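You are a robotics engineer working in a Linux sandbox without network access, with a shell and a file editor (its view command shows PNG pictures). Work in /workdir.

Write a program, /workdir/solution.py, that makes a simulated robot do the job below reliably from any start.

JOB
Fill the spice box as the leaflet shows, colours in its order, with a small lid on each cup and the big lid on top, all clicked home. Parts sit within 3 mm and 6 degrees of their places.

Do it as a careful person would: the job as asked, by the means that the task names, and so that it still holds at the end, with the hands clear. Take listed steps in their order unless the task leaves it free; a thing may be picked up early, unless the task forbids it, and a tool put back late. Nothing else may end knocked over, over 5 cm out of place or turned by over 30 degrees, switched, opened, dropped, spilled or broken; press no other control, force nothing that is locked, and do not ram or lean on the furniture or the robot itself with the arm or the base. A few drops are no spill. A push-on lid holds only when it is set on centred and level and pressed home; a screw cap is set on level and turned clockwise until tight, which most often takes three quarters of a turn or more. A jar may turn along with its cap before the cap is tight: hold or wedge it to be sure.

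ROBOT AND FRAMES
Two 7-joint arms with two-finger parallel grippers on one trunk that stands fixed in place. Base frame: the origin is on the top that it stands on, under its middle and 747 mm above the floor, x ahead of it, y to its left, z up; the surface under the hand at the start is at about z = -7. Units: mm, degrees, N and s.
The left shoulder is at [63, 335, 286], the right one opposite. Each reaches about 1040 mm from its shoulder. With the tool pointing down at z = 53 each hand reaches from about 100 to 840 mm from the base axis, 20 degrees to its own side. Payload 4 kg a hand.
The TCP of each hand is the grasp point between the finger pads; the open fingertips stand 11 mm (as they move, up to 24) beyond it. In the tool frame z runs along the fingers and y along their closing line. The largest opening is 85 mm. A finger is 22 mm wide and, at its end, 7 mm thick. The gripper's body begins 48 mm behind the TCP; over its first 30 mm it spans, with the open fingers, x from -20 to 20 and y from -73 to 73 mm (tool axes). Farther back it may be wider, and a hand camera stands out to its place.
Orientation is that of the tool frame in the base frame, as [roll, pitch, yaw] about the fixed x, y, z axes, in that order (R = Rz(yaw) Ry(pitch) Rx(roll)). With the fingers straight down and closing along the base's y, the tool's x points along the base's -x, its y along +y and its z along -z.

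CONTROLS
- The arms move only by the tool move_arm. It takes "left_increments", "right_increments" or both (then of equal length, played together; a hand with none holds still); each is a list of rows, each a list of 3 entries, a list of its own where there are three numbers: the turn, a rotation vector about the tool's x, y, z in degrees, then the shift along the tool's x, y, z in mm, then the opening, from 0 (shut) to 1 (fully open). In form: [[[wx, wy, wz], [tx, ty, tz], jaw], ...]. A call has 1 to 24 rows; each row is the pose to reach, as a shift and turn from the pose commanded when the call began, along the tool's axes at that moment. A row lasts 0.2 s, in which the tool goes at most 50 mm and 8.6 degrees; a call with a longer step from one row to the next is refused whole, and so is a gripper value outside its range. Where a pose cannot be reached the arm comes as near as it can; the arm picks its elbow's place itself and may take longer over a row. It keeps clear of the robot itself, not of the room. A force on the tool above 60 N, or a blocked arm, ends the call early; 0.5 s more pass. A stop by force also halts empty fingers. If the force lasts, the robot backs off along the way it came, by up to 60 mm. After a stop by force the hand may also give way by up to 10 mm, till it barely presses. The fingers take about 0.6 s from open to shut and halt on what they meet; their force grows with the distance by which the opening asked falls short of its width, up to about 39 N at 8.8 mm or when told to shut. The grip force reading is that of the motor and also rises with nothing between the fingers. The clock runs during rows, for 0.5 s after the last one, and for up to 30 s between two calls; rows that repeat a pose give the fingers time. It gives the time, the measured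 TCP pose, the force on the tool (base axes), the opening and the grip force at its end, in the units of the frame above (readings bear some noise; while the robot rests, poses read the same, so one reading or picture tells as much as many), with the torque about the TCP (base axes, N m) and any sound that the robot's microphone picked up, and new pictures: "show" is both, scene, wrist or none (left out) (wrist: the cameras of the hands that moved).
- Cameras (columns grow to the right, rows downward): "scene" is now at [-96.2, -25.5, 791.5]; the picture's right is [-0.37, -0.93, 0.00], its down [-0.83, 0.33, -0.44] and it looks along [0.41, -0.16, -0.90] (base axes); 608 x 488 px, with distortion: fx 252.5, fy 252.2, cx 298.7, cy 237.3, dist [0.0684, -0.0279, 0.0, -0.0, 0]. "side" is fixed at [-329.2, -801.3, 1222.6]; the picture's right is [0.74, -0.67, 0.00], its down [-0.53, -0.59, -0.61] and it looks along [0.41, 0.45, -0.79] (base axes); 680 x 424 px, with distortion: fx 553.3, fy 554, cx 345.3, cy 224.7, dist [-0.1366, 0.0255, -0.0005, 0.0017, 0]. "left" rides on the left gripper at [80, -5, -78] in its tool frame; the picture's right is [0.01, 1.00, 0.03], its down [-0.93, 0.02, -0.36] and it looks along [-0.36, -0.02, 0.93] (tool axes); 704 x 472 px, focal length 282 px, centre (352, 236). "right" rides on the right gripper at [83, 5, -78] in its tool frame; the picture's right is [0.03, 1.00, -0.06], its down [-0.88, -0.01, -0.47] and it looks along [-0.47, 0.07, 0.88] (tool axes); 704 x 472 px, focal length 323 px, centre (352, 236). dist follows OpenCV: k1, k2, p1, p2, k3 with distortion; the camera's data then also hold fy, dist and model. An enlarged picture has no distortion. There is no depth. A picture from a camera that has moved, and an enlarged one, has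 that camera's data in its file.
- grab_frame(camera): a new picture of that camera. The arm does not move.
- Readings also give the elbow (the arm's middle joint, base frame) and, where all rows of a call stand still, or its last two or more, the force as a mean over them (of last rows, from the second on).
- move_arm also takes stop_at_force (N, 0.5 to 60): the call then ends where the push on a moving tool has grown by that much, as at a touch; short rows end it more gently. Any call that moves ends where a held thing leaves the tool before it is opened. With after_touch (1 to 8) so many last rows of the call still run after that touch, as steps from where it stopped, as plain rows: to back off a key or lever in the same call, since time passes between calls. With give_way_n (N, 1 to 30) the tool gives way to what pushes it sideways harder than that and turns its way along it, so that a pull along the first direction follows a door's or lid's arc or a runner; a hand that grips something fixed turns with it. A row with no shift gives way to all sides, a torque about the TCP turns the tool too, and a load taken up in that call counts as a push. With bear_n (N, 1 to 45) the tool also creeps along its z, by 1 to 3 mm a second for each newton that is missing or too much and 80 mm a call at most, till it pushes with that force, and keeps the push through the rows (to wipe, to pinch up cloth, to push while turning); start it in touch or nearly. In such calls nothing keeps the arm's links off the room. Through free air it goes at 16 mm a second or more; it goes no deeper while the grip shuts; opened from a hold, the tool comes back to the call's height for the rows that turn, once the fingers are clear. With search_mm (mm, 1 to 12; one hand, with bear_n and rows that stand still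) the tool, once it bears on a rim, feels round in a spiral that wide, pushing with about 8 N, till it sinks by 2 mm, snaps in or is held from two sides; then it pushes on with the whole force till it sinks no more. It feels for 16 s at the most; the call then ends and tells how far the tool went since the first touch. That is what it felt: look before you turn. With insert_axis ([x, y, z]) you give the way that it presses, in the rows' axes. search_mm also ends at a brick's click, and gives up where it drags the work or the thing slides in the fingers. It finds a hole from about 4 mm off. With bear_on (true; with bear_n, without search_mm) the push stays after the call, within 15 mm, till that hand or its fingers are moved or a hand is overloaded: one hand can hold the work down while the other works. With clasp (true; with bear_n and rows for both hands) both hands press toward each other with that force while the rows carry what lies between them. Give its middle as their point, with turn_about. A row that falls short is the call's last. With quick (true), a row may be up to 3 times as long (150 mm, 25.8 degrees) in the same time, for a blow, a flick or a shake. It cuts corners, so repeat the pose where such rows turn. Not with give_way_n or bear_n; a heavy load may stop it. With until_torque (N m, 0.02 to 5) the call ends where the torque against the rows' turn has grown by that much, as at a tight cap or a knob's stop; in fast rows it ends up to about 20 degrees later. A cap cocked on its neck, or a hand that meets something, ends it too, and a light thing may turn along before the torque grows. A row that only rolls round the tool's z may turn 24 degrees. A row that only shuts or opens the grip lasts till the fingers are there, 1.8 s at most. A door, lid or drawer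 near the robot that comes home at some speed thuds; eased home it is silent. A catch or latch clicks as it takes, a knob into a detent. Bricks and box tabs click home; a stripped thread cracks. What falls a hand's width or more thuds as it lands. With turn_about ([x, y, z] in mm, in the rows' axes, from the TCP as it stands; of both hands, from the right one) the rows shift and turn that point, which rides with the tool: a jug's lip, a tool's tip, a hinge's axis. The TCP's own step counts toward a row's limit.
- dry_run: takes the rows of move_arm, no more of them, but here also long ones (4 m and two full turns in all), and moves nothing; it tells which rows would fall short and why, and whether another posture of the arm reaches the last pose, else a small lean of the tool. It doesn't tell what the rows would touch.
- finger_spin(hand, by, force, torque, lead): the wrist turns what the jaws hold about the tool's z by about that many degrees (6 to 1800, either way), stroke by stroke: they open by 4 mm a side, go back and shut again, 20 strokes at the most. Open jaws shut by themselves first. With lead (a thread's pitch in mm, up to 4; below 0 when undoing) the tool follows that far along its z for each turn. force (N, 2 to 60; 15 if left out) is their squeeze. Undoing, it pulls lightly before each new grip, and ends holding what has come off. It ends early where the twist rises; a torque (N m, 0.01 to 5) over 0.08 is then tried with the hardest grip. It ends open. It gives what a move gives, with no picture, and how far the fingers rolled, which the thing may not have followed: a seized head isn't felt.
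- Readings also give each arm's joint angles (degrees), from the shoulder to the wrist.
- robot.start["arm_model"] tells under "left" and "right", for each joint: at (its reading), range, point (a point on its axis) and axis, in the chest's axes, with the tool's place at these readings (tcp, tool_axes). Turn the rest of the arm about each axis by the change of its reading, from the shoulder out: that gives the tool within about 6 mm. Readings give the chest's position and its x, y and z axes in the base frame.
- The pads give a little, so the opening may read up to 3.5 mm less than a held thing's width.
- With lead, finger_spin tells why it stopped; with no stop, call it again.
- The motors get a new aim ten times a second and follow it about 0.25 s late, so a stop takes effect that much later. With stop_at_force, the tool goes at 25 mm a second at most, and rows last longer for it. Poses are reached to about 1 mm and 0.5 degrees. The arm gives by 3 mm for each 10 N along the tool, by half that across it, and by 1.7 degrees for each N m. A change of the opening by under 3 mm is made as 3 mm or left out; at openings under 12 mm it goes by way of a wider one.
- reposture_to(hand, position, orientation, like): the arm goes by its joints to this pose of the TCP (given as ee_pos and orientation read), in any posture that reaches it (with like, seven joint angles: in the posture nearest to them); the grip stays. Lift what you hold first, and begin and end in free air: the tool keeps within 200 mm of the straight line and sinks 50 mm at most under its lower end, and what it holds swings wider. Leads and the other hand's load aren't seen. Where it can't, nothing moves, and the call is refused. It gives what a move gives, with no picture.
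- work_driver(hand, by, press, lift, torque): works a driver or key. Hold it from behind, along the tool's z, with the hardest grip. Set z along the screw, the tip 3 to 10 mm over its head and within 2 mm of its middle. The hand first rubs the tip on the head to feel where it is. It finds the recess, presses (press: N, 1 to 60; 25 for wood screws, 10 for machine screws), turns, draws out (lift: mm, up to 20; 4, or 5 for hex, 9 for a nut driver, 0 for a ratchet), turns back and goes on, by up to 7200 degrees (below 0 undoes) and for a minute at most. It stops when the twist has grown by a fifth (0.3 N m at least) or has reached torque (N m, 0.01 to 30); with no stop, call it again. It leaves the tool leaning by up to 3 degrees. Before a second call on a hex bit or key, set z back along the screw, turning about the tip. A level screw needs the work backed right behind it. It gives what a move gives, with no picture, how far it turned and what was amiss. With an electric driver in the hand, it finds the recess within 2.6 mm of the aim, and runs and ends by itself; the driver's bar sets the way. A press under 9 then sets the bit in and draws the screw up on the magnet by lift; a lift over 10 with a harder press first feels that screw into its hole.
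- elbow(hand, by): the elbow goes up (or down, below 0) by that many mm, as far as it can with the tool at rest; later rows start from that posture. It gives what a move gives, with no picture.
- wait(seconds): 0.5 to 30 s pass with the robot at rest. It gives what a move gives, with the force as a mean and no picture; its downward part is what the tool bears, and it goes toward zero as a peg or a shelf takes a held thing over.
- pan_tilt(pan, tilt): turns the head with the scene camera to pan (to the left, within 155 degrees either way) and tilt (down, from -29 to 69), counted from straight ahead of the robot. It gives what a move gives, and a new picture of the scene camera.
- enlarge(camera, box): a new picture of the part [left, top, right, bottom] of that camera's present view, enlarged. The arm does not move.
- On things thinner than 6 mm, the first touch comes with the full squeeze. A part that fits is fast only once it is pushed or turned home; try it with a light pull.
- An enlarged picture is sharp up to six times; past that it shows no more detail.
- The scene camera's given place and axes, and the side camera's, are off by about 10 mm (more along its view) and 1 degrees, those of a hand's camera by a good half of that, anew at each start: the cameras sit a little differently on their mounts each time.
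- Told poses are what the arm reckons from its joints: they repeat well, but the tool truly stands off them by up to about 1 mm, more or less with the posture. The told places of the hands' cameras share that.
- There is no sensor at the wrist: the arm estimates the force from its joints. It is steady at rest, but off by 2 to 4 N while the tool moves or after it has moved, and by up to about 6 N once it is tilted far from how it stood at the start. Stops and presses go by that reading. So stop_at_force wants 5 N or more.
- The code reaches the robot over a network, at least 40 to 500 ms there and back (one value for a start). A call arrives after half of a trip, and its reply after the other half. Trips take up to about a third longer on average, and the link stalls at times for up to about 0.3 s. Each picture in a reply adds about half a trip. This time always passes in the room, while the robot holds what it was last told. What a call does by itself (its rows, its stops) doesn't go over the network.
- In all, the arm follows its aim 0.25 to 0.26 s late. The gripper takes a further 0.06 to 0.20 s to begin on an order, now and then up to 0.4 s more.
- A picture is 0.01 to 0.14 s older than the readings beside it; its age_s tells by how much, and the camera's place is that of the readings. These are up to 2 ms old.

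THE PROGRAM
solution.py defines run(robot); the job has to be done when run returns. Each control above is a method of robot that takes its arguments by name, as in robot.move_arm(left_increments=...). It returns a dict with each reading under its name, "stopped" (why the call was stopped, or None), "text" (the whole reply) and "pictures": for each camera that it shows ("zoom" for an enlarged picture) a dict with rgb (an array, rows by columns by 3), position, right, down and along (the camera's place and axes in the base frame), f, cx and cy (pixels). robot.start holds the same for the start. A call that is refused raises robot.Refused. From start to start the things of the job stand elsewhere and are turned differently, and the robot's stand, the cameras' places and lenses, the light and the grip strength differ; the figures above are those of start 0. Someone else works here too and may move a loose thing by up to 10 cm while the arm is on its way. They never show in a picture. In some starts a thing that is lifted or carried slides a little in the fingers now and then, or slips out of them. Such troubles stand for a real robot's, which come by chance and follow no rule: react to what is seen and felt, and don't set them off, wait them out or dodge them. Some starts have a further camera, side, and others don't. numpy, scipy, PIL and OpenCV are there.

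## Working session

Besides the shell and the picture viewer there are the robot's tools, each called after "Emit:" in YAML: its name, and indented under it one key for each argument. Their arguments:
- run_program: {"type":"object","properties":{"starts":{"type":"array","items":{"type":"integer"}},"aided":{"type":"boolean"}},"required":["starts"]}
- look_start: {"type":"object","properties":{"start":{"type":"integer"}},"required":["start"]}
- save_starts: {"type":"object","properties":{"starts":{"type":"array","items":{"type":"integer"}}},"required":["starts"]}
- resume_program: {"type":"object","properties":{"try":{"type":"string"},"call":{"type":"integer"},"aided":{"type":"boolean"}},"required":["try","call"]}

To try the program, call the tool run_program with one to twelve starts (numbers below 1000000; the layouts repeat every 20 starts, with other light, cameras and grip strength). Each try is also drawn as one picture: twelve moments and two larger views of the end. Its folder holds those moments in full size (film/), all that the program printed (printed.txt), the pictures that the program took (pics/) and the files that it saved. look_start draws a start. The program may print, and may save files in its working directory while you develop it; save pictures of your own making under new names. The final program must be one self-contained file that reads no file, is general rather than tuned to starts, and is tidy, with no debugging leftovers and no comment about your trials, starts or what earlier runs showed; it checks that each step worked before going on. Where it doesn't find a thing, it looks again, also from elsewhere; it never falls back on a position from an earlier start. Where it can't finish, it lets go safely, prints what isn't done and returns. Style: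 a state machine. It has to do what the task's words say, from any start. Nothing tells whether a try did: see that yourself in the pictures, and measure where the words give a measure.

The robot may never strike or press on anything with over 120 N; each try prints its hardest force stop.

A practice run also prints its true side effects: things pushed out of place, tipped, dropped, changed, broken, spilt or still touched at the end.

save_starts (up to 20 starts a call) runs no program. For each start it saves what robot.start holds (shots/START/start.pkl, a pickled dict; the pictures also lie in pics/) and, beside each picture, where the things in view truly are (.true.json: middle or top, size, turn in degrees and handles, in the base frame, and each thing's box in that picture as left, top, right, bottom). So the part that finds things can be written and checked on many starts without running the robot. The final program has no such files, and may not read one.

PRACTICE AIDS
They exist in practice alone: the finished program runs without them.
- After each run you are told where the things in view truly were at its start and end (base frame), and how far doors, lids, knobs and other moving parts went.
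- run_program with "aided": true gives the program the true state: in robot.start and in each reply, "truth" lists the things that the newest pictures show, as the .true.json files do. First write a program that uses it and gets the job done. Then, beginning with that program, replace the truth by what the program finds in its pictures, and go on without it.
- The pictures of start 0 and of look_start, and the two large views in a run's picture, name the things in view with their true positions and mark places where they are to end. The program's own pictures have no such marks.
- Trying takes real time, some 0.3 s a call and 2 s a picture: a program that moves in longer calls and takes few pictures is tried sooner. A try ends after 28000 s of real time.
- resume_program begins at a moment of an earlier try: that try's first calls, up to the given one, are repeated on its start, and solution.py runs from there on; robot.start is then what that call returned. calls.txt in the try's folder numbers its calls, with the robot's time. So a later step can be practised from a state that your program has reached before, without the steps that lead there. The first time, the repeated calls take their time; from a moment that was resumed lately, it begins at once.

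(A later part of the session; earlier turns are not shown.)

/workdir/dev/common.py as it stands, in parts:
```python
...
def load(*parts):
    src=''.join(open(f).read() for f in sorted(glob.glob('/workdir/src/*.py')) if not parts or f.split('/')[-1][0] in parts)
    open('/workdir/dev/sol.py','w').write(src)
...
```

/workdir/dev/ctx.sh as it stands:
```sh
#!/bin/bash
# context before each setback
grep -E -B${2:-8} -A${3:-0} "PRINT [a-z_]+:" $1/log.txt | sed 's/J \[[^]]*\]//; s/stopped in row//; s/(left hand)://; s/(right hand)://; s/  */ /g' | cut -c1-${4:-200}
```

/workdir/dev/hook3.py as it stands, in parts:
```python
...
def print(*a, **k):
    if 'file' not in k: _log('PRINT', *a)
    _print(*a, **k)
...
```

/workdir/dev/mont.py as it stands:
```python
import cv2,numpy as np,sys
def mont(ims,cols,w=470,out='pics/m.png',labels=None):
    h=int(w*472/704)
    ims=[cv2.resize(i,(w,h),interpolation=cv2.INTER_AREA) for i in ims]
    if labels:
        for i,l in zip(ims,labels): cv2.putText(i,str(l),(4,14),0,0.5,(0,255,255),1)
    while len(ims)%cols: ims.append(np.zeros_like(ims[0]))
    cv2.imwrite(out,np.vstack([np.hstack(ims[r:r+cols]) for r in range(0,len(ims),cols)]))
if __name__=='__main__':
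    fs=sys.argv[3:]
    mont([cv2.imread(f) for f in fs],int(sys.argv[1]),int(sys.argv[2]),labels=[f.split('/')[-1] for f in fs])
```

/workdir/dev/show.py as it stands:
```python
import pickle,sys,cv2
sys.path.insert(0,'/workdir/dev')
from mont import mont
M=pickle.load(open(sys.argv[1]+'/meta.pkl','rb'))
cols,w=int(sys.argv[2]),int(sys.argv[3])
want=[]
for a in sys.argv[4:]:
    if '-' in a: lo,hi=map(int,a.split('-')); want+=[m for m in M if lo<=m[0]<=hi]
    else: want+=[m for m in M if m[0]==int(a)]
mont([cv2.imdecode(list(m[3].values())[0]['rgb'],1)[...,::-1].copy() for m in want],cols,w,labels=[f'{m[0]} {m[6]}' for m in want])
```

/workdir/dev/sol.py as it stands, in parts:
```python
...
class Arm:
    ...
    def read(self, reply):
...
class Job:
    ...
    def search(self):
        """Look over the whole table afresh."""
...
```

Emit:
run_program:
  starts: [30,31,32,33,34,35,36,37,38,39]
  aided: true

```text
start 30: the program ran to its end; ended at 632 s after 438 calls; force stops 0; side effects: none; picture: runs/019_start30/film.png
truly, at the start (base frame, mm): round spice box middle [331.0, -14.0, 31.0], turned -21.0 degrees; cumin cup middle [366.0, 378.0, 21.0], turned 108.0 degrees; lentil cup middle [308.0, 210.0, 21.0], turned -74.0 degrees; chilli cup middle [293.0, 410.0, 21.0], turned 75.0 degrees; split gram cup middle [214.0, 420.0, 21.0], turned -87.0 degrees; mustard cup middle [232.0, 257.0, 21.0], turned -153.0 degrees; turmeric cup middle [336.0, -254.0, 21.0], turned 34.0 degrees; fennel cup middle [267.0, -283.0, 21.0], turned -90.0 degrees; small clear lid middle [375.0, 268.0, 13.0], turned -75.0 degrees; small clear lid middle [318.0, -189.0, 13.0], turned -94.0 degrees; small clear lid middle [406.0, -177.0, 13.0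], turned 64.0 degrees; small clear lid middle [236.0, -208.0, 13.0], turned -49.0 degrees; small clear lid middle [297.0, 307.0, 13.0], turned 144.0 degrees; small clear lid middle [414.0, -244.0, 13.0], turned 177.0 degrees; small clear lid middle [245.0, -375.0, 13.0], turned -15.0 degrees; big window lid middle [400.0, -386.0, 17.0], turned 64.0 degrees
truly, at the end (base frame, mm): round spice box middle [275.0, 33.0, 31.0], turned -21.0 degrees; cumin cup middle [275.0, 33.0, 21.0], turned 46.0 degrees; lentil cup middle [330.0, 36.0, 21.0], turned -81.0 degrees; chilli cup middle [299.0, 82.0, 21.0], turned 10.0 degrees; split gram cup middle [245.0, 79.0, 21.0], turned -171.0 degrees; mustard cup middle [220.0, 30.0, 21.0], turned -160.0 degrees; turmeric cup middle [250.0, -16.0, 21.0], turned 78.0 degrees; fennel cup middle [305.0, -13.0, 21.0], turned -51.0 degrees; small clear lid middle [330.0, 36.0, 48.0], turned -96.0 degrees; small clear lid middle [275.0, 33.0, 48.0], turned -85.0 degrees; small clear lid middle [220.0, 30.0, 48.0], turned 61.0 degrees; small clear lid middle [299.0, 82.0, 48.0], turned -22.0 degrees; small clear lid middle [245.0, 79.0, 48.0], turned 96.0 degrees; small clear lid middle [250.0, -16.0, 48.0], turned -153.0 degrees; small clear lid middle [305.0, -13.0, 48.0], turned 51.0 degrees; big window lid middle [275.0, 33.0, 75.0], turned 135.0 degrees
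pack: the box is not where it was
The spice box is filled and closed.

start 31: the program ran to its end; ended at 558 s after 383 calls; force stops 0; side effects: none; picture: runs/019_start31/film.png
truly, at the start (base frame, mm): round spice box middle [208.0, -112.0, 26.0], turned 98.0 degrees; chilli cup middle [175.0, 285.0, 16.0], turned 10.0 degrees; fennel cup middle [367.0, 140.0, 16.0], turned 138.0 degrees; lentil cup middle [300.0, 161.0, 16.0], turned 14.0 degrees; split gram cup middle [409.0, -83.0, 12.0], turned 82.0 degrees; mustard cup middle [283.0, 258.0, 16.0], turned -54.0 degrees; turmeric cup middle [350.0, 241.0, 16.0], turned -158.0 degrees; cumin cup middle [205.0, 135.0, 16.0], turned -158.0 degrees; small clear lid middle [199.0, -288.0, 8.0], turned 69.0 degrees; small clear lid middle [385.0, -185.0, 4.0], turned -19.0 degrees; small clear lid middle [419.0, -269.0, 8.0], turned 153.0 degrees; small clear lid middle [218.0, -348.0, 8.0], turned 179.0 degrees; small clear lid middle [321.0, -338.0, 8.0], turned 161.0 degrees; small clear lid middle [408.0, -354.0, 8.0], turned 178.0 degrees; small clear lid middle [226.0, -434.0, 8.0], turned -46.0 degrees; big window lid middle [346.0, -468.0, 13.0], turned 150.0 degrees
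truly, at the end (base frame, mm): round spice box middle [209.0, -112.0, 26.0], turned 98.0 degrees; chilli cup middle [209.0, -113.0, 16.0], turned 76.0 degrees; fennel cup middle [263.0, -110.0, 16.0], turned 143.0 degrees; lentil cup middle [234.0, -64.0, 16.0], turned 7.0 degrees; split gram cup middle [180.0, -67.0, 16.0], turned 59.0 degrees; mustard cup middle [155.0, -115.0, 16.0], turned -115.0 degrees; turmeric cup middle [184.0, -160.0, 16.0], turned 129.0 degrees; cumin cup middle [238.0, -158.0, 16.0], turned 174.0 degrees; small clear lid middle [155.0, -115.0, 43.0], turned -7.0 degrees; small clear lid middle [184.0, -160.0, 43.0], turned -52.0 degrees; small clear lid middle [234.0, -64.0, 43.0], turned 171.0 degrees; small clear lid middle [180.0, -67.0, 43.0], turned 167.0 degrees; small clear lid middle [263.0, -110.0, 43.0], turned -120.0 degrees; small clear lid middle [238.0, -158.0, 43.0], turned -178.0 degrees; small clear lid middle [209.0, -113.0, 43.0], turned 27.0 degrees; big window lid middle [209.0, -112.0, 69.0], turned -128.0 degrees
The spice box is filled and closed.

start 32: the program ran to its end; ended at 671 s after 395 calls; force stops 0; side effects: none; picture: runs/019_start32/film.png
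truly, at the start (base frame, mm): round spice box middle [299.0, -13.0, 26.0], turned -78.0 degrees; cumin cup middle [401.0, 209.0, 15.0], turned 28.0 degrees; fennel cup middle [308.0, 277.0, 15.0], turned -129.0 degrees; mustard cup middle [99.0, 233.0, 11.0], turned 53.0 degrees; split gram cup middle [384.0, 338.0, 15.0], turned 141.0 degrees; chilli cup middle [302.0, 355.0, 15.0], turned 33.0 degrees; turmeric cup middle [306.0, 189.0, 15.0], turned 105.0 degrees; lentil cup middle [225.0, 230.0, 15.0], turned -2.0 degrees; small clear lid middle [222.0, -212.0, 7.0], turned -167.0 degrees; small clear lid middle [341.0, -184.0, 7.0], turned 8.0 degrees; small clear lid middle [426.0, 47.0, 3.0], turned 158.0 degrees; small clear lid middle [261.0, -300.0, 7.0], turned 60.0 degrees; small clear lid middle [353.0, -260.0, 7.0], turned 134.0 degrees; small clear lid middle [449.0, -236.0, 7.0], turned -68.0 degrees; small clear lid middle [271.0, -384.0, 7.0], turned 69.0 degrees; big window lid middle [419.0, -377.0, 12.0], turned -168.0 degrees
truly, at the end (base frame, mm): round spice box middle [300.0, -13.0, 26.0], turned -78.0 degrees; cumin cup middle [300.0, -13.0, 16.0], turned 24.0 degrees; fennel cup middle [358.0, -6.0, 16.0], turned -135.0 degrees; mustard cup middle [323.0, 41.0, 16.0], turned 155.0 degrees; split gram cup middle [264.0, 33.0, 16.0], turned 83.0 degrees; chilli cup middle [241.0, -20.0, 16.0], turned -5.0 degrees; turmeric cup middle [278.0, -67.0, 16.0], turned 90.0 degrees; lentil cup middle [335.0, -60.0, 16.0], turned -15.0 degrees; small clear lid middle [264.0, 33.0, 45.0], turned -149.0 degrees; small clear lid middle [241.0, -20.0, 45.0], turned 37.0 degrees; small clear lid middle [300.0, -13.0, 45.0], turned -179.0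 degrees; small clear lid middle [358.0, -6.0, 45.0], turned 114.0 degrees; small clear lid middle [335.0, -60.0, 45.0], turned -120.0 degrees; small clear lid middle [278.0, -67.0, 45.0], turned -46.0 degrees; small clear lid middle [323.0, 41.0, 45.0], turned 151.0 degrees; big window lid middle [300.0, -13.0, 73.0], turned -108.0 degrees
The spice box is filled and closed.

start 33: the program ran to its end; ended at 613 s after 400 calls; force stops 0; side effects: none; picture: runs/019_start33/film.png
truly, at the start (base frame, mm): round spice box middle [358.0, -12.0, 28.0], turned -98.0 degrees; turmeric cup middle [388.0, 355.0, 18.0], turned -50.0 degrees; cumin cup middle [309.0, 367.0, 18.0], turned 113.0 degrees; mustard cup middle [223.0, 398.0, 14.0], turned -30.0 degrees; split gram cup middle [353.0, 212.0, 18.0], turned 82.0 degrees; chilli cup middle [461.0, 204.0, 18.0], turned -59.0 degrees; lentil cup middle [483.0, 283.0, 18.0], turned -68.0 degrees; fennel cup middle [384.0, 269.0, 18.0], turned 144.0 degrees; small clear lid middle [235.0, -160.0, 10.0], turned 143.0 degrees; small clear lid middle [316.0, -179.0, 10.0], turned 83.0 degrees; small clear lid middle [413.0, -163.0, 10.0], turned 52.0 degrees; small clear lid middle [212.0, -254.0, 10.0], turned -44.0 degrees; small clear lid middle [304.0, -246.0, 10.0], turned -126.0 degrees; small clear lid middle [385.0, -225.0, 10.0], turned -150.0 degrees; small clear lid middle [215.0, -321.0, 10.0], turned 33.0 degrees; big window lid middle [357.0, -375.0, 15.0], turned 134.0 degrees
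truly, at the end (base frame, mm): round spice box middle [359.0, -12.0, 28.0], turned -98.0 degrees; turmeric cup middle [358.0, -11.0, 18.0], turned -103.0 degrees; cumin cup middle [411.0, -19.0, 18.0], turned 75.0 degrees; mustard cup middle [390.0, 31.0, 18.0], turned -80.0 degrees; split gram cup middle [338.0, 38.0, 18.0], turned 73.0 degrees; chilli cup middle [305.0, -4.0, 18.0], turned -80.0 degrees; lentil cup middle [325.0, -55.0, 18.0], turned -118.0 degrees; fennel cup middle [378.0, -61.0, 18.0], turned 103.0 degrees; small clear lid middle [390.0, 31.0, 44.0], turned -175.0 degrees; small clear lid middle [325.0, -55.0, 44.0], turned 106.0 degrees; small clear lid middle [411.0, -19.0, 44.0], turned 106.0 degrees; small clear lid middle [358.0, -11.0, 44.0], turned -2.0 degrees; small clear lid middle [378.0, -61.0, 44.0], turned -111.0 degrees; small clear lid middle [338.0, 38.0, 44.0], turned -115.0 degrees; small clear lid middle [305.0, -4.0, 44.0], turned 42.0 degrees; big window lid middle [359.0, -12.0, 70.0], turned -174.0 degrees
The spice box is filled and closed.

start 34: the program ran to its end; ended at 843 s after 455 calls; force stops 0; side effects: none; picture: runs/019_start34/film.png
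truly, at the start (base frame, mm): round spice box middle [318.0, -36.0, 30.0], turned 16.0 degrees; fennel cup middle [243.0, 162.0, 20.0], turned 32.0 degrees; turmeric cup middle [369.0, -239.0, 20.0], turned 91.0 degrees; mustard cup middle [352.0, 248.0, 20.0], turned 36.0 degrees; split gram cup middle [284.0, 245.0, 20.0], turned -20.0 degrees; lentil cup middle [427.0, 350.0, 20.0], turned 13.0 degrees; cumin cup middle [396.0, -301.0, 20.0], turned -115.0 degrees; chilli cup middle [454.0, 257.0, 20.0], turned 73.0 degrees; small clear lid middle [302.0, -220.0, 12.0], turned -121.0 degrees; small clear lid middle [342.0, 337.0, 12.0], turned -41.0 degrees; small clear lid middle [478.0, -227.0, 12.0], turned -79.0 degrees; small clear lid middle [320.0, -316.0, 12.0], turned -31.0 degrees; small clear lid middle [211.0, 253.0, 12.0], turned 136.0 degrees; small clear lid middle [505.0, -307.0, 12.0], turned 158.0 degrees; small clear lid middle [284.0, -380.0, 12.0], turned 166.0 degrees; big window lid middle [429.0, -433.0, 16.0], turned -153.0 degrees
truly, at the end (base frame, mm): round spice box middle [319.0, -36.0, 30.0], turned 16.0 degrees; fennel cup middle [320.0, -35.0, 20.0], turned 11.0 degrees; turmeric cup middle [375.0, -31.0, 20.0], turned 148.0 degrees; mustard cup middle [344.0, 16.0, 20.0], turned 54.0 degrees; split gram cup middle [287.0, 12.0, 20.0], turned -16.0 degrees; lentil cup middle [262.0, -40.0, 20.0], turned -21.0 degrees; cumin cup middle [294.0, -87.0, 20.0], turned -74.0 degrees; chilli cup middle [350.0, -82.0, 20.0], turned 28.0 degrees; small clear lid middle [262.0, -40.0, 48.0], turned -86.0 degrees; small clear lid middle [350.0, -82.0, 48.0], turned -98.0 degrees; small clear lid middle [294.0, -87.0, 48.0], turned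 -48.0 degrees; small clear lid middle [287.0, 12.0, 48.0], turned 41.0 degrees; small clear lid middle [320.0, -35.0, 48.0], turned 154.0 degrees; small clear lid middle [344.0, 16.0, 48.0], turned -155.0 degrees; small clear lid middle [375.0, -31.0, 48.0], turned 162.0 degrees; big window lid middle [319.0, -36.0, 75.0], turned -89.0 degrees
pick: the small lid is not where it was
The spice box is filled and closed.

start 35: the program ran to its end; ended at 558 s after 378 calls; force stops 0; side effects: none; picture: runs/019_start35/film.png
truly, at the start (base frame, mm): round spice box middle [335.0, -11.0, 27.0], turned -56.0 degrees; cumin cup middle [376.0, 276.0, 17.0], turned 69.0 degrees; lentil cup middle [297.0, 310.0, 17.0], turned -50.0 degrees; chilli cup middle [250.0, -250.0, 17.0], turned -82.0 degrees; split gram cup middle [304.0, 189.0, 17.0], turned -156.0 degrees; mustard cup middle [420.0, -162.0, 17.0], turned -123.0 degrees; turmeric cup middle [385.0, 350.0, 17.0], turned -129.0 degrees; fennel cup middle [199.0, 268.0, 17.0], turned -160.0 degrees; small clear lid middle [243.0, -182.0, 9.0], turned -60.0 degrees; small clear lid middle [330.0, -248.0, 9.0], turned 90.0 degrees; small clear lid middle [346.0, -186.0, 9.0], turned 15.0 degrees; small clear lid middle [289.0, 404.0, 9.0], turned 61.0 degrees; small clear lid middle [189.0, 370.0, 9.0], turned 58.0 degrees; small clear lid middle [433.0, -250.0, 9.0], turned -18.0 degrees; small clear lid middle [267.0, -316.0, 9.0], turned 60.0 degrees; big window lid middle [381.0, -375.0, 14.0], turned 114.0 degrees
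truly, at the end (base frame, mm): round spice box middle [336.0, -12.0, 27.0], turned -56.0 degrees; cumin cup middle [336.0, -11.0, 17.0], turned 43.0 degrees; lentil cup middle [390.0, -7.0, 17.0], turned -90.0 degrees; chilli cup middle [359.0, 39.0, 17.0], turned -69.0 degrees; split gram cup middle [305.0, 33.0, 17.0], turned -177.0 degrees; mustard cup middle [282.0, -16.0, 17.0], turned -108.0 degrees; turmeric cup middle [313.0, -61.0, 17.0], turned 171.0 degrees; fennel cup middle [368.0, -56.0, 17.0], turned 150.0 degrees; small clear lid middle [336.0, -11.0, 44.0], turned -41.0 degrees; small clear lid middle [305.0, 33.0, 44.0], turned 105.0 degrees; small clear lid middle [359.0, 39.0, 44.0], turned 77.0 degrees; small clear lid middle [390.0, -7.0, 44.0], turned -2.0 degrees; small clear lid middle [368.0, -56.0, 44.0], turned -24.0 degrees; small clear lid middle [282.0, -16.0, 44.0], turned -6.0 degrees; small clear lid middle [313.0, -61.0, 44.0], turned 60.0 degrees; big window lid middle [336.0, -12.0, 70.0], turned 171.0 degrees
The spice box is filled and closed.

start 36: the program ran to its end; ended at 545 s after 377 calls; force stops 0; side effects: none; picture: runs/019_start36/film.png
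truly, at the start (base frame, mm): round spice box middle [346.0, 11.0, 29.0], turned -93.0 degrees; cumin cup middle [305.0, 264.0, 20.0], turned 50.0 degrees; fennel cup middle [202.0, 433.0, 20.0], turned -153.0 degrees; lentil cup middle [393.0, 315.0, 20.0], turned -15.0 degrees; split gram cup middle [329.0, 171.0, 20.0], turned 154.0 degrees; turmeric cup middle [274.0, 364.0, 20.0], turned -18.0 degrees; mustard cup middle [217.0, 202.0, 20.0], turned 161.0 degrees; chilli cup middle [411.0, 206.0, 20.0], turned 145.0 degrees; small clear lid middle [241.0, -178.0, 12.0], turned 127.0 degrees; small clear lid middle [305.0, -175.0, 12.0], turned 45.0 degrees; small clear lid middle [420.0, -146.0, 12.0], turned -156.0 degrees; small clear lid middle [259.0, -246.0, 12.0], turned -140.0 degrees; small clear lid middle [335.0, -242.0, 12.0], turned -77.0 degrees; small clear lid middle [408.0, -218.0, 12.0], turned 92.0 degrees; small clear lid middle [245.0, -348.0, 12.0], turned 176.0 degrees; big window lid middle [420.0, -352.0, 16.0], turned 136.0 degrees
truly, at the end (base frame, mm): round spice box middle [347.0, 10.0, 29.0], turned -93.0 degrees; cumin cup middle [346.0, 10.0, 19.0], turned 18.0 degrees; fennel cup middle [398.0, 15.0, 19.0], turned 128.0 degrees; lentil cup middle [368.0, 56.0, 19.0], turned -54.0 degrees; split gram cup middle [317.0, 51.0, 19.0], turned 149.0 degrees; turmeric cup middle [294.0, 4.0, 19.0], turned -80.0 degrees; mustard cup middle [326.0, -37.0, 19.0], turned 135.0 degrees; chilli cup middle [377.0, -31.0, 19.0], turned 116.0 degrees; small clear lid middle [398.0, 15.0, 45.0], turned 95.0 degrees; small clear lid middle [294.0, 4.0, 45.0], turned 55.0 degrees; small clear lid middle [377.0, -31.0, 45.0], turned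 -152.0 degrees; small clear lid middle [346.0, 10.0, 45.0], turned -132.0 degrees; small clear lid middle [317.0, 51.0, 45.0], turned -9.0 degrees; small clear lid middle [326.0, -37.0, 45.0], turned 92.0 degrees; small clear lid middle [368.0, 56.0, 45.0], turned -152.0 degrees; big window lid middle [347.0, 10.0, 70.0], turned -170.0 degrees
The spice box is filled and closed.

start 37: the program ran to its end; ended at 551 s after 377 calls; force stops 0; side effects: none; picture: runs/019_start37/film.png
truly, at the start (base frame, mm): round spice box middle [285.0, -170.0, 24.0], turned 163.0 degrees; cumin cup middle [214.0, -528.0, 14.0], turned 71.0 degrees; lentil cup middle [465.0, 118.0, 14.0], turned 25.0 degrees; chilli cup middle [463.0, 46.0, 14.0], turned 147.0 degrees; split gram cup middle [322.0, 56.0, 14.0], turned 121.0 degrees; mustard cup middle [386.0, 211.0, 14.0], turned -54.0 degrees; turmeric cup middle [378.0, 14.0, 14.0], turned -77.0 degrees; fennel cup middle [326.0, 128.0, 14.0], turned -1.0 degrees; small clear lid middle [246.0, -374.0, 7.0], turned 105.0 degrees; small clear lid middle [331.0, -381.0, 7.0], turned 12.0 degrees; small clear lid middle [466.0, -205.0, 3.0], turned -52.0 degrees; small clear lid middle [273.0, -439.0, 7.0], turned -67.0 degrees; small clear lid middle [349.0, -447.0, 7.0], turned -144.0 degrees; small clear lid middle [436.0, -443.0, 7.0], turned 118.0 degrees; small clear lid middle [386.0, 80.0, 7.0], turned 80.0 degrees; big window lid middle [346.0, -577.0, 11.0], turned -41.0 degrees
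truly, at the end (base frame, mm): round spice box middle [286.0, -170.0, 24.0], turned 163.0 degrees; cumin cup middle [286.0, -170.0, 14.0], turned 158.0 degrees; lentil cup middle [339.0, -175.0, 14.0], turned -10.0 degrees; chilli cup middle [316.0, -126.0, 14.0], turned 143.0 degrees; split gram cup middle [265.0, -120.0, 14.0], turned 65.0 degrees; mustard cup middle [233.0, -164.0, 14.0], turned -106.0 degrees; turmeric cup middle [254.0, -213.0, 14.0], turned -93.0 degrees; fennel cup middle [307.0, -219.0, 14.0], turned -35.0 degrees; small clear lid middle [233.0, -164.0, 41.0], turned 109.0 degrees; small clear lid middle [339.0, -175.0, 41.0], turned 36.0 degrees; small clear lid middle [307.0, -219.0, 41.0], turned -60.0 degrees; small clear lid middle [254.0, -213.0, 41.0], turned -10.0 degrees; small clear lid middle [286.0, -170.0, 41.0], turned -41.0 degrees; small clear lid middle [316.0, -126.0, 41.0], turned 173.0 degrees; small clear lid middle [265.0, -120.0, 41.0], turned 73.0 degrees; big window lid middle [286.0, -170.0, 67.0], turned 32.0 degrees
The spice box is filled and closed.

start 38: the program ran to its end; ended at 651 s after 406 calls; force stops 0; side effects: none; picture: runs/019_start38/film.png
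truly, at the start (base frame, mm): round spice box middle [392.0, -149.0, 30.0], turned -96.0 degrees; chilli cup middle [266.0, -424.0, 21.0], turned 5.0 degrees; fennel cup middle [369.0, -355.0, 21.0], turned 44.0 degrees; cumin cup middle [318.0, 256.0, 21.0], turned -71.0 degrees; split gram cup middle [422.0, 198.0, 21.0], turned 102.0 degrees; mustard cup middle [154.0, 174.0, 17.0], turned -58.0 degrees; lentil cup middle [423.0, 118.0, 21.0], turned -99.0 degrees; turmeric cup middle [331.0, 164.0, 21.0], turned 160.0 degrees; small clear lid middle [280.0, -352.0, 13.0], turned -98.0 degrees; small clear lid middle [222.0, 118.0, 13.0], turned -163.0 degrees; small clear lid middle [470.0, -348.0, 13.0], turned 1.0 degrees; small clear lid middle [333.0, 48.0, 13.0], turned -90.0 degrees; small clear lid middle [356.0, -434.0, 13.0], turned -43.0 degrees; small clear lid middle [483.0, -420.0, 13.0], turned -69.0 degrees; small clear lid middle [291.0, -484.0, 13.0], turned -89.0 degrees; big window lid middle [413.0, -547.0, 17.0], turned 122.0 degrees
truly, at the end (base frame, mm): round spice box middle [393.0, -149.0, 30.0], turned -96.0 degrees; chilli cup middle [393.0, -148.0, 20.0], turned 58.0 degrees; fennel cup middle [447.0, -145.0, 20.0], turned 74.0 degrees; cumin cup middle [416.0, -100.0, 20.0], turned -106.0 degrees; split gram cup middle [362.0, -105.0, 20.0], turned 66.0 degrees; mustard cup middle [339.0, -153.0, 20.0], turned -105.0 degrees; lentil cup middle [370.0, -198.0, 20.0], turned -111.0 degrees; turmeric cup middle [424.0, -193.0, 20.0], turned 119.0 degrees; small clear lid middle [393.0, -148.0, 47.0], turned -94.0 degrees; small clear lid middle [362.0, -105.0, 47.0], turned -166.0 degrees; small clear lid middle [370.0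, -198.0, 47.0], turned 41.0 degrees; small clear lid middle [416.0, -100.0, 47.0], turned -95.0 degrees; small clear lid middle [424.0, -193.0, 47.0], turned -16.0 degrees; small clear lid middle [339.0, -153.0, 47.0], turned 5.0 degrees; small clear lid middle [447.0, -145.0, 47.0], turned -30.0 degrees; big window lid middle [393.0, -149.0, 73.0], turned -178.0 degrees
pick: the fingers shut to 0.0 mm and so have missed the knob
The spice box is filled and closed.

start 39: the program ran to its end; ended at 959 s after 632 calls; force stops 0; side effects: none; picture: runs/019_start39/film.png
truly, at the start (base frame, mm): round spice box middle [311.0, 48.0, 30.0], turned -61.0 degrees; chilli cup middle [257.0, 436.0, 21.0], turned -19.0 degrees; fennel cup middle [199.0, 505.0, 21.0], turned 25.0 degrees; cumin cup middle [358.0, 273.0, 21.0], turned -42.0 degrees; split gram cup middle [354.0, 366.0, 21.0], turned 7.0 degrees; mustard cup middle [297.0, 235.0, 21.0], turned 178.0 degrees; lentil cup middle [196.0, 324.0, 21.0], turned -9.0 degrees; turmeric cup middle [277.0, 357.0, 21.0], turned 94.0 degrees; small clear lid middle [216.0, -125.0, 13.0], turned 166.0 degrees; small clear lid middle [340.0, -112.0, 13.0], turned 101.0 degrees; small clear lid middle [401.0, -123.0, 13.0], turned -11.0 degrees; small clear lid middle [234.0, -193.0, 13.0], turned -167.0 degrees; small clear lid middle [337.0, -181.0, 13.0], turned -41.0 degrees; small clear lid middle [407.0, -186.0, 13.0], turned 171.0 degrees; small clear lid middle [247.0, -261.0, 13.0], turned -114.0 degrees; big window lid middle [359.0, -328.0, 17.0], turned 170.0 degrees
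truly, at the end (base frame, mm): round spice box middle [215.0, 29.0, 30.0], turned -61.0 degrees; chilli cup middle [214.0, 27.0, 20.0], turned -110.0 degrees; fennel cup middle [265.0, 34.0, 20.0], turned 27.0 degrees; cumin cup middle [234.0, 76.0, 20.0], turned -87.0 degrees; split gram cup middle [182.0, 70.0, 20.0], turned -65.0 degrees; mustard cup middle [163.0, 22.0, 20.0], turned 155.0 degrees; lentil cup middle [194.0, -19.0, 20.0], turned 68.0 degrees; turmeric cup middle [244.0, -13.0, 20.0], turned 25.0 degrees; small clear lid middle [244.0, -13.0, 46.0], turned 178.0 degrees; small clear lid middle [182.0, 70.0, 46.0], turned 93.0 degrees; small clear lid middle [214.0, 27.0, 46.0], turned -19.0 degrees; small clear lid middle [234.0, 76.0, 46.0], turned -154.0 degrees; small clear lid middle [163.0, 22.0, 46.0], turned -26.0 degrees; small clear lid middle [194.0, -19.0, 46.0], turned -145.0 degrees; small clear lid middle [265.0, 34.0, 46.0], turned -97.0 degrees; big window lid middle [215.0, 29.0, 71.0], turned -108.0 degrees
pack: the box is not where it was
close_cup: the lid did not click onto the cup
close_cup: the lid did not click onto the cup
The spice box is filled and closed.
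```

```bash
cd /workdir; dev/ctx.sh runs/019_start39 22 0 190 | awk '/^--/{n++} n>=1' | sed 's/\.0\([],]\)/\1/g' | head -48; grep -n "plan" runs/019_start39/log.txt | cut -c1-90 | head -8
```

```text
--
[199] STATE close_cup
[201] . move l 18 300.6 [219.5, 123.8, 111.8] F [-0.2, -0.1, 0] w 13.2 
[202] . move l 18 304.9 [202.6, 506.5, 118.9] F [-0.5, -1.8, -2.9] w 13.2 
[203] locate cup was [200.14 504.36 38.01] now [200.14 503.73 38.01] r 25.90 sup 1.00/1.00 con 0.40 [('fennel cu', [199, 505], [2, 39], 0), ('small cle', [200, 503], [84, 107.0
[204] inhand small lid [200.7 504.18 106.59] [('fennel cu', [199, 505], [2, 39], 0), ('small cle', [200, 503], [84, 107], 0)]
[204] sag -0.50 match 0.27 small lid
[204] aim tcp [202.07 506.13 67.29] foot [200.14 503.73 33.32]
[205] . move l 3 306.4 [201.7, 506, 93.2] F [1.3, 0.1, -1.1] w 13.2 
[206] . move l 3 307.6 [202, 505.7, 82.7] F [-1.1, -0.5, -1.3] w 13.2 
[207] . move l 2 308.6 [202.2, 506.3, 81.6] F [-0.9, 0.1, -2.1] w 13.2 
[208] locate cup was [200.14 503.73 38.01] now [200.25 503.55 38.01] r 25.99 sup 0.62/0.73 con 0.36 [('fennel cu', [199, 505], [2, 39], 0), ('small cle', [199, 502], [46, 69]
[209] . move l 15 310.8 [202, 506.2, 74.4] F [0.4, -0.1, 0.6] w 13.2 7 TOUCH
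[210] . move l 4 312.2 [202.2, 506.4, 74] F [0.3, -0.8, 8.6] w 13.2 
[211] . move l 5 313.8 [202.7, 506.9, 73] F [0.9, -0.1, 13.4] w 13.2 
[212] . move l 5 315.4 [202.9, 507.2, 72.2] F [0.5, 0.8, 19.3] w 13.2 
[213] . move l 5 317.0 [202.1, 507.6, 71.6] F [1.5, 0.3, 28.4] w 13.6 
[214] . move l 5 318.6 [202.2, 507.3, 71.1] F [0.2, 2.5, 33.8] w 13.6 
[215] . move l 5 320.2 [202.4, 507, 69.7] F [1.1, 2.2, 39.6] w 13.6 
[216] . move l 5 321.8 [202.4, 506.8, 69.4] F [0.4, 1.9, 45.7] w 13.6 
[217] . move l 4 323.2 [202, 506.8, 69] F [2.1, 0.9, 51.6] w 13.6 
[218] . move l 3 324.4 [201.9, 506.5, 69] F [1.5, 2.1, 55] w 13.6 
[219] . move l 8 326.6 [202.8, 507.4, 69.7] F [-1, -0.6, 3.2] w 13.2 
[219] PRINT close_cup: the lid did not click onto the cup
--
[292] . move l 17 450.7 [212.3, 170.2, 113.4] F [-0.7, -0.6, 0.9] w 13.2 
[293] . move l 16 454.5 [204.6, 505.9, 116.6] F [0.2, -1.7, -0.6] w 13.2 
[294] locate cup was [199.84 502.02 38.01] now [199.48 501.23 38.01] r 25.93 sup 1.00/1.00 con 0.40 [('fennel cu', [199, 502], [2, 39], 0), ('small cle', [200, 500], [81, 104.0
[295] inhand small lid [201.59 502.34 103.93] [('fennel cu', [199, 502], [2, 39], 0), ('small cle', [200, 500], [81, 104], 0)]
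[295] sag 0.00 match 0.22 small lid
[295] aim tcp [202.41 504.83 68.19] foot [199.48 501.23 33.32]
[296] . move l 3 456.0 [201.9, 504.7, 94.8] F [-0.1, 0.9, -1.5] w 13.2 
[297] . move l 4 457.4 [203.4, 504.9, 83.8] F [0.8, -0.3, -0.2] w 13.2 
[298] . move l 2 458.4 [202.4, 504.6, 83] F [0.5, -0.5, -0.4] w 13.2 
[299] locate cup was [199.48 501.23 38.01] now [199.77 501.27 38.01] r 25.95 sup 0.68/0.79 con 0.37 [('fennel cu', [199, 502], [2, 39], 0), ('small cle', [198, 499], [47, 70]
[300] . move l 15 460.8 [202.5, 505, 75.3] F [-0.5, 0.5, 0.4] w 13.2 8 TOUCH
[301] . move l 4 462.2 [202.6, 505.1, 74.9] F [-0.8, 0.7, 8.3] w 13.2 
[302] . move l 5 463.8 [202.8, 506, 74.2] F [-0.1, 0.3, 12.4] w 13.2 
[303] . move l 5 465.4 [203.3, 506.2, 73.2] F [-1, 2.3, 19.3] w 13.2 
[304] . move l 5 466.9 [202.8, 506.2, 72.7] F [-0.5, 3.1, 25.7] w 13.2 
[305] . move l 5 468.6 [202.9, 505.8, 72.4] F [-0.7, 2.7, 34.8] w 13.2 
[306] . move l 5 470.1 [202.3, 505.3, 70.3] F [1, 2.9, 36.8] w 13.6 
[307] . move l 5 471.7 [202.5, 504.9, 69.5] F [-1.1, 3.2, 42.7] w 13.6 
[308] . move l 4 473.1 [202.2, 505, 69.2] F [0.4, 1.3, 51.4] w 13.6 
[309] . move l 3 474.3 [202.2, 504.8, 69.1] F [-1.6, 1.6, 51.8] w 13.6 
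[310] . move l 3 475.5 [202.3, 504.9, 69.1] F [-1.4, 0.1, 55.1] w 13.6 
[311] . move l 8 477.7 [202.6, 504.2, 69.9] F [-0.7, 1, 3] w 13.2 
[311] PRINT close_cup: the lid did not click onto the cup
59:[83]   plan left -10 small lid [ 401.61 -123.97   24.7 ] close_cup
138:[164]   plan left -17 closed cup [257.93 434.15  55.89] pack
169:[191]   plan left -10 small lid [ 233.83 -193.49   24.41] close_cup
250:[276]   plan left -17 small lid [ 215.92 -125.64   25.02] close_cup
336:[367]   plan left 10 small lid [ 247.33 -261.74   24.5 ] close_cup
383:[408]   plan left 0 small lid [ 233.3  -192.1    24.39] close_cup
425:[443]   plan left 0 small lid [ 340.49 -113.27   24.62] close_cup
467:[478]   plan right 0 small lid [ 337.19 -181.94   24.45] close_cup
```

```bash
cd /workdir/dev; cat > off.py <<'E'
import re,glob,pickle,sys,numpy as np
from scipy.spatial.transform import Rotation
np.set_printoptions(precision=2,suppress=True,linewidth=170)
rows=[]
for f in sys.argv[1:]:
    try: M={m[0]:m for m in pickle.load(open(f+'/meta.pkl','rb'))}
    except Exception: continue
    L=open(f+'/log.txt').read()
    for blk in re.split(r'STATE ',L):
        if not blk.startswith('close_cup'): continue
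        ns=[int(x) for x in re.findall(r'\[(\d+)\] +locate cup',blk)]
        if len(ns)<2: continue
        n,call,h,_,rd,T,_=M[ns[-1]]; tcp=np.array(rd[h+'_ee_pos']); R=Rotation.from_euler('xyz',rd[h+'_orientation'],degrees=True).as_matrix()
        near=lambda k:min((t for t in T if k in t['name']),key=lambda t:np.linalg.norm(t['centre'][:2]-tcp[:2]))
        aim=np.array(re.findall(r'aim tcp \[([^\]]*)\]',blk)[-1].split(),float)
        d=np.array(near('small')['centre'][:2])-near('cup')['centre'][:2]+(aim-tcp)[:2]
        x=R[:2,0]/np.linalg.norm(R[:2,0]); F=[float(v) for v in re.findall(r'F \[[^,]*, [^,]*, ([^\]]*)\]',blk)]
        rows.append((round(np.degrees(np.arcsin(R[2,0]))/3.4)*3.4,d@x,d@R[:2,1],max(F),'did not click' in blk,float(re.search(r'sag (\S+)',blk)[1]),int(f.split('start')[1]),n))
A=np.array(rows)
for l in sorted(set(A[:,0])):
    B=A[A[:,0]==l]; print('lean %.0f n %d'%(l,len(B)),'mean',B[:,1:3].mean(0),'sd',B[:,1:3].std(0),'sag %.2f %.2f'%(B[:,5].mean(),B[:,5].std()),'corr %.2f'%(np.corrcoef(B[:,1],B[:,5])[0,1] if len(B)>3 else 0))
print(A[np.argsort(-np.hypot(A[:,1],A[:,2]))[:14]])
E
python3 off.py ../runs/01[1239]_*
```

```text
lean -24 n 2 mean [ 0.32 -0.11] sd [0.01 0.42] sag -0.62 0.12 corr 0.00
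lean -17 n 13 mean [-0.11  0.44] sd [0.97 0.46] sag -0.88 0.63 corr -0.11
lean -10 n 40 mean [-0.23  0.23] sd [0.97 0.62] sag -0.60 0.68 corr 0.17
lean 0 n 152 mean [-0.15  0.35] sd [0.64 0.58] sag -0.32 1.45 corr 0.11
lean 10 n 10 mean [-0.26  0.57] sd [0.63 0.57] sag 0.53 1.00 corr 0.83
lean 17 n 2 mean [0.8  0.73] sd [0.23 0.08] sag 1.00 1.25 corr 0.00
[[-10.2   -2.56   1.88  55.     1.    -0.5   39.   208.  ]
 [-17.    -2.78   0.98  55.1    1.     0.    39.   299.  ]
 [-10.2   -2.26   1.44  14.1    0.    -0.5   39.   102.  ]
 [-10.2    2.58   0.41  27.1    0.    -0.25  10.   201.  ]
 [  0.    -1.36   2.2   21.6    0.    -2.75  39.   460.  ]
 [-10.2   -1.11   1.62  13.4    0.    -0.25  39.   535.  ]
 [  0.    -0.95   1.7    1.2    0.    -0.75  18.   230.  ]
 [-10.2   -1.8    0.31  24.1    0.    -1.    31.    97.  ]
 [-10.2   -1.81   0.21  39.5    0.     0.25  19.   140.  ]
 [  0.    -1.8    0.23   0.7    0.    -2.5   18.   129.  ]
 [  0.     1.51   1.    25.8    0.     0.25  37.   207.  ]
 [  0.    -0.53   1.66  20.1    0.    -0.5   37.   132.  ]
 [  0.    -0.12   1.73   1.4    0.     0.    38.   233.  ]
 [ 10.2   -0.89   1.47  16.5    0.    -0.25  39.   390.  ]]
```

```bash
cd /workdir/dev; cat > calerr.py <<'E'
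import re,sys,numpy as np
np.set_printoptions(precision=1,suppress=True,linewidth=170,sign=' ')
for f in sys.argv[1:]:
    L=open(f+'/log.txt').read().split('] scale ')
    if len(L)<2: continue
    E={'cup':[],'small lid':[]}
    for k,p,T in re.findall(r'part (cup|small lid) \S+ \[([^\]]*)\] \d+ (.*)',L[1]):
        p=np.array(p.split(),float); t=eval(T)[0]; E[k].append(p-[*t[1],t[2][1]-(0 if k=='cup' else .5)])
    print(f[-2:],*[f'{np.mean(e,0)}±{np.std(e,0)}' for e in E.values()],*[np.array(m.split(','),float) for m in re.findall(r'array\(\[([^\]]*)\]',L[1])[:2]] if '-m' in f else '')
E
python3 calerr.py ../runs/019_* ../runs/011_start10 ../runs/012_start18; grep -m1 "] scale" ../runs/019_start39/log.txt | cut -c1-300; python3 show.py ../runs/019_start39 3 450 203 204 208 294 295 299
```

```text
30 [ 0.4 -0.  -0.9]±[ 0.4  0.2  0.2] [ 1.  -0.1 -1.3]±[ 0.7  0.4  0.1]
31 [ 0.3 -0.1  0.4]±[ 0.3  0.3  0.2] [ 0.1  0.1  0.9]±[ 0.2  0.2  0.1]
32 [ 0.2  0.8 -0.7]±[ 0.3  0.4  0.2] [-0.5  0.6 -1.4]±[ 0.2  0.3  0.1]
33 [-0.4  0.3 -0.9]±[ 0.3  0.2  0.2] [-0.4  0.2 -1.1]±[ 0.3  0.3  0.1]
34 [ 0.3  0.2 -0.4]±[ 0.3  0.3  0.3] [ 0.2  0.2 -0.2]±[ 0.3  0.3  0.3]
35 [-0.1  0.3 -0. ]±[ 0.3  0.3  0.1] [-0.2  0.4 -0.3]±[ 0.3  0.3  0.1]
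36 [ 0.1 -0.4  1.1]±[ 0.2  0.3  0.2] [ 0.2 -0.1  1. ]±[ 0.2  0.2  0. ]
37 [ 0.7  0.7 -0.2]±[ 0.4  0.2  0.2] [-0.1  0.7  0.7]±[ 0.5  0.3  0.3]
38 [ 0.6  0.3 -0.7]±[ 0.2  0.2  0.4] [ 0.1  0.4 -0.8]±[ 0.2  0.2  0.1]
39 [ 1.1 -0.6  0. ]±[ 0.4  0.2  0.5] [ 0.2 -0.8  1.2]±[ 0.2  0.2  0.1]
10 [ 0.   0.1  0.3]±[ 0.4  0.3  0.3] [-0.2  0.2 -0.4]±[ 0.2  0.3  0.3]
18 [ 0.5 -0.1 -0.1]±[ 0.4  0.2  0.3] [-0.1 -0.1  0.1]±[ 0.3  0.3  0.4]
[83] scale 164.18 table -2.44 places [0, 1, 2, 3, 4, 5, 6] box [311.68  46.9   61.64] mounts [array([ -5.93,   2.43, -11.76,   0.19,  -0.06,  -0.27]), array([ 1.67,  3.54, -6.88,  0.27, -0.21, -0.24]), array([ 4.32,  6.54,  6.24,  0.05, -0.37,  1.3 ])] complete True
```

View /workdir/pics/m.png

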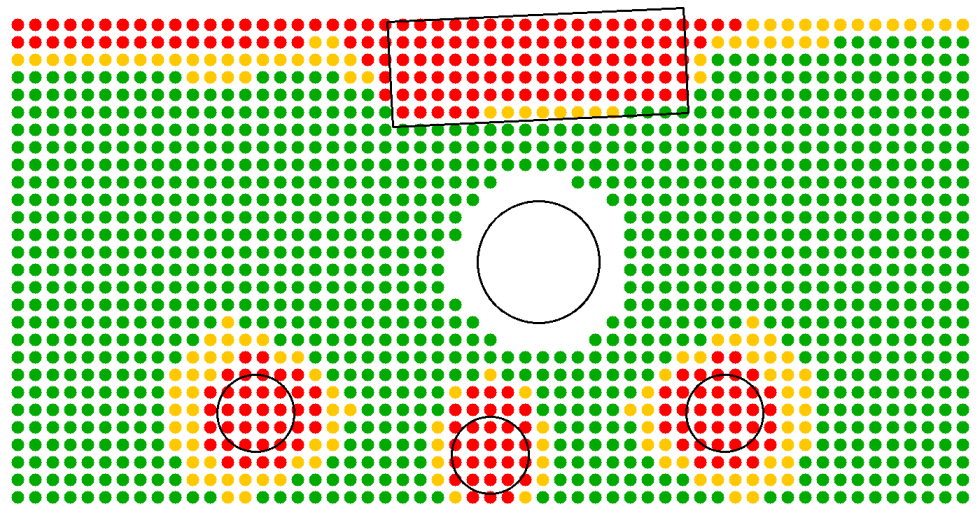

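```bash
cd /workdir; cat dev/mont.py; sed -i "s#'pics/m.png'#'/workdir/pics/m.png'#" dev/mont.py; python3 dev/show.py runs/019_start39 3 450 203 204 208 294 295 299
```

```text
import cv2,numpy as np,sys
def mont(ims,cols,w=470,out='pics/m.png',labels=None):
    h=int(w*472/704)
    ims=[cv2.resize(i,(w,h),interpolation=cv2.INTER_AREA) for i in ims]
    if labels:
        for i,l in zip(ims,labels): cv2.putText(i,str(l),(4,14),0,0.5,(0,255,255),1)
    while len(ims)%cols: ims.append(np.zeros_like(ims[0]))
    cv2.imwrite(out,np.vstack([np.hstack(ims[r:r+cols]) for r in range(0,len(ims),cols)]))
if __name__=='__main__':
    fs=sys.argv[3:]
    mont([cv2.imread(f) for f in fs],int(sys.argv[1]),int(sys.argv[2]),labels=[f.split('/')[-1] for f in fs])
```

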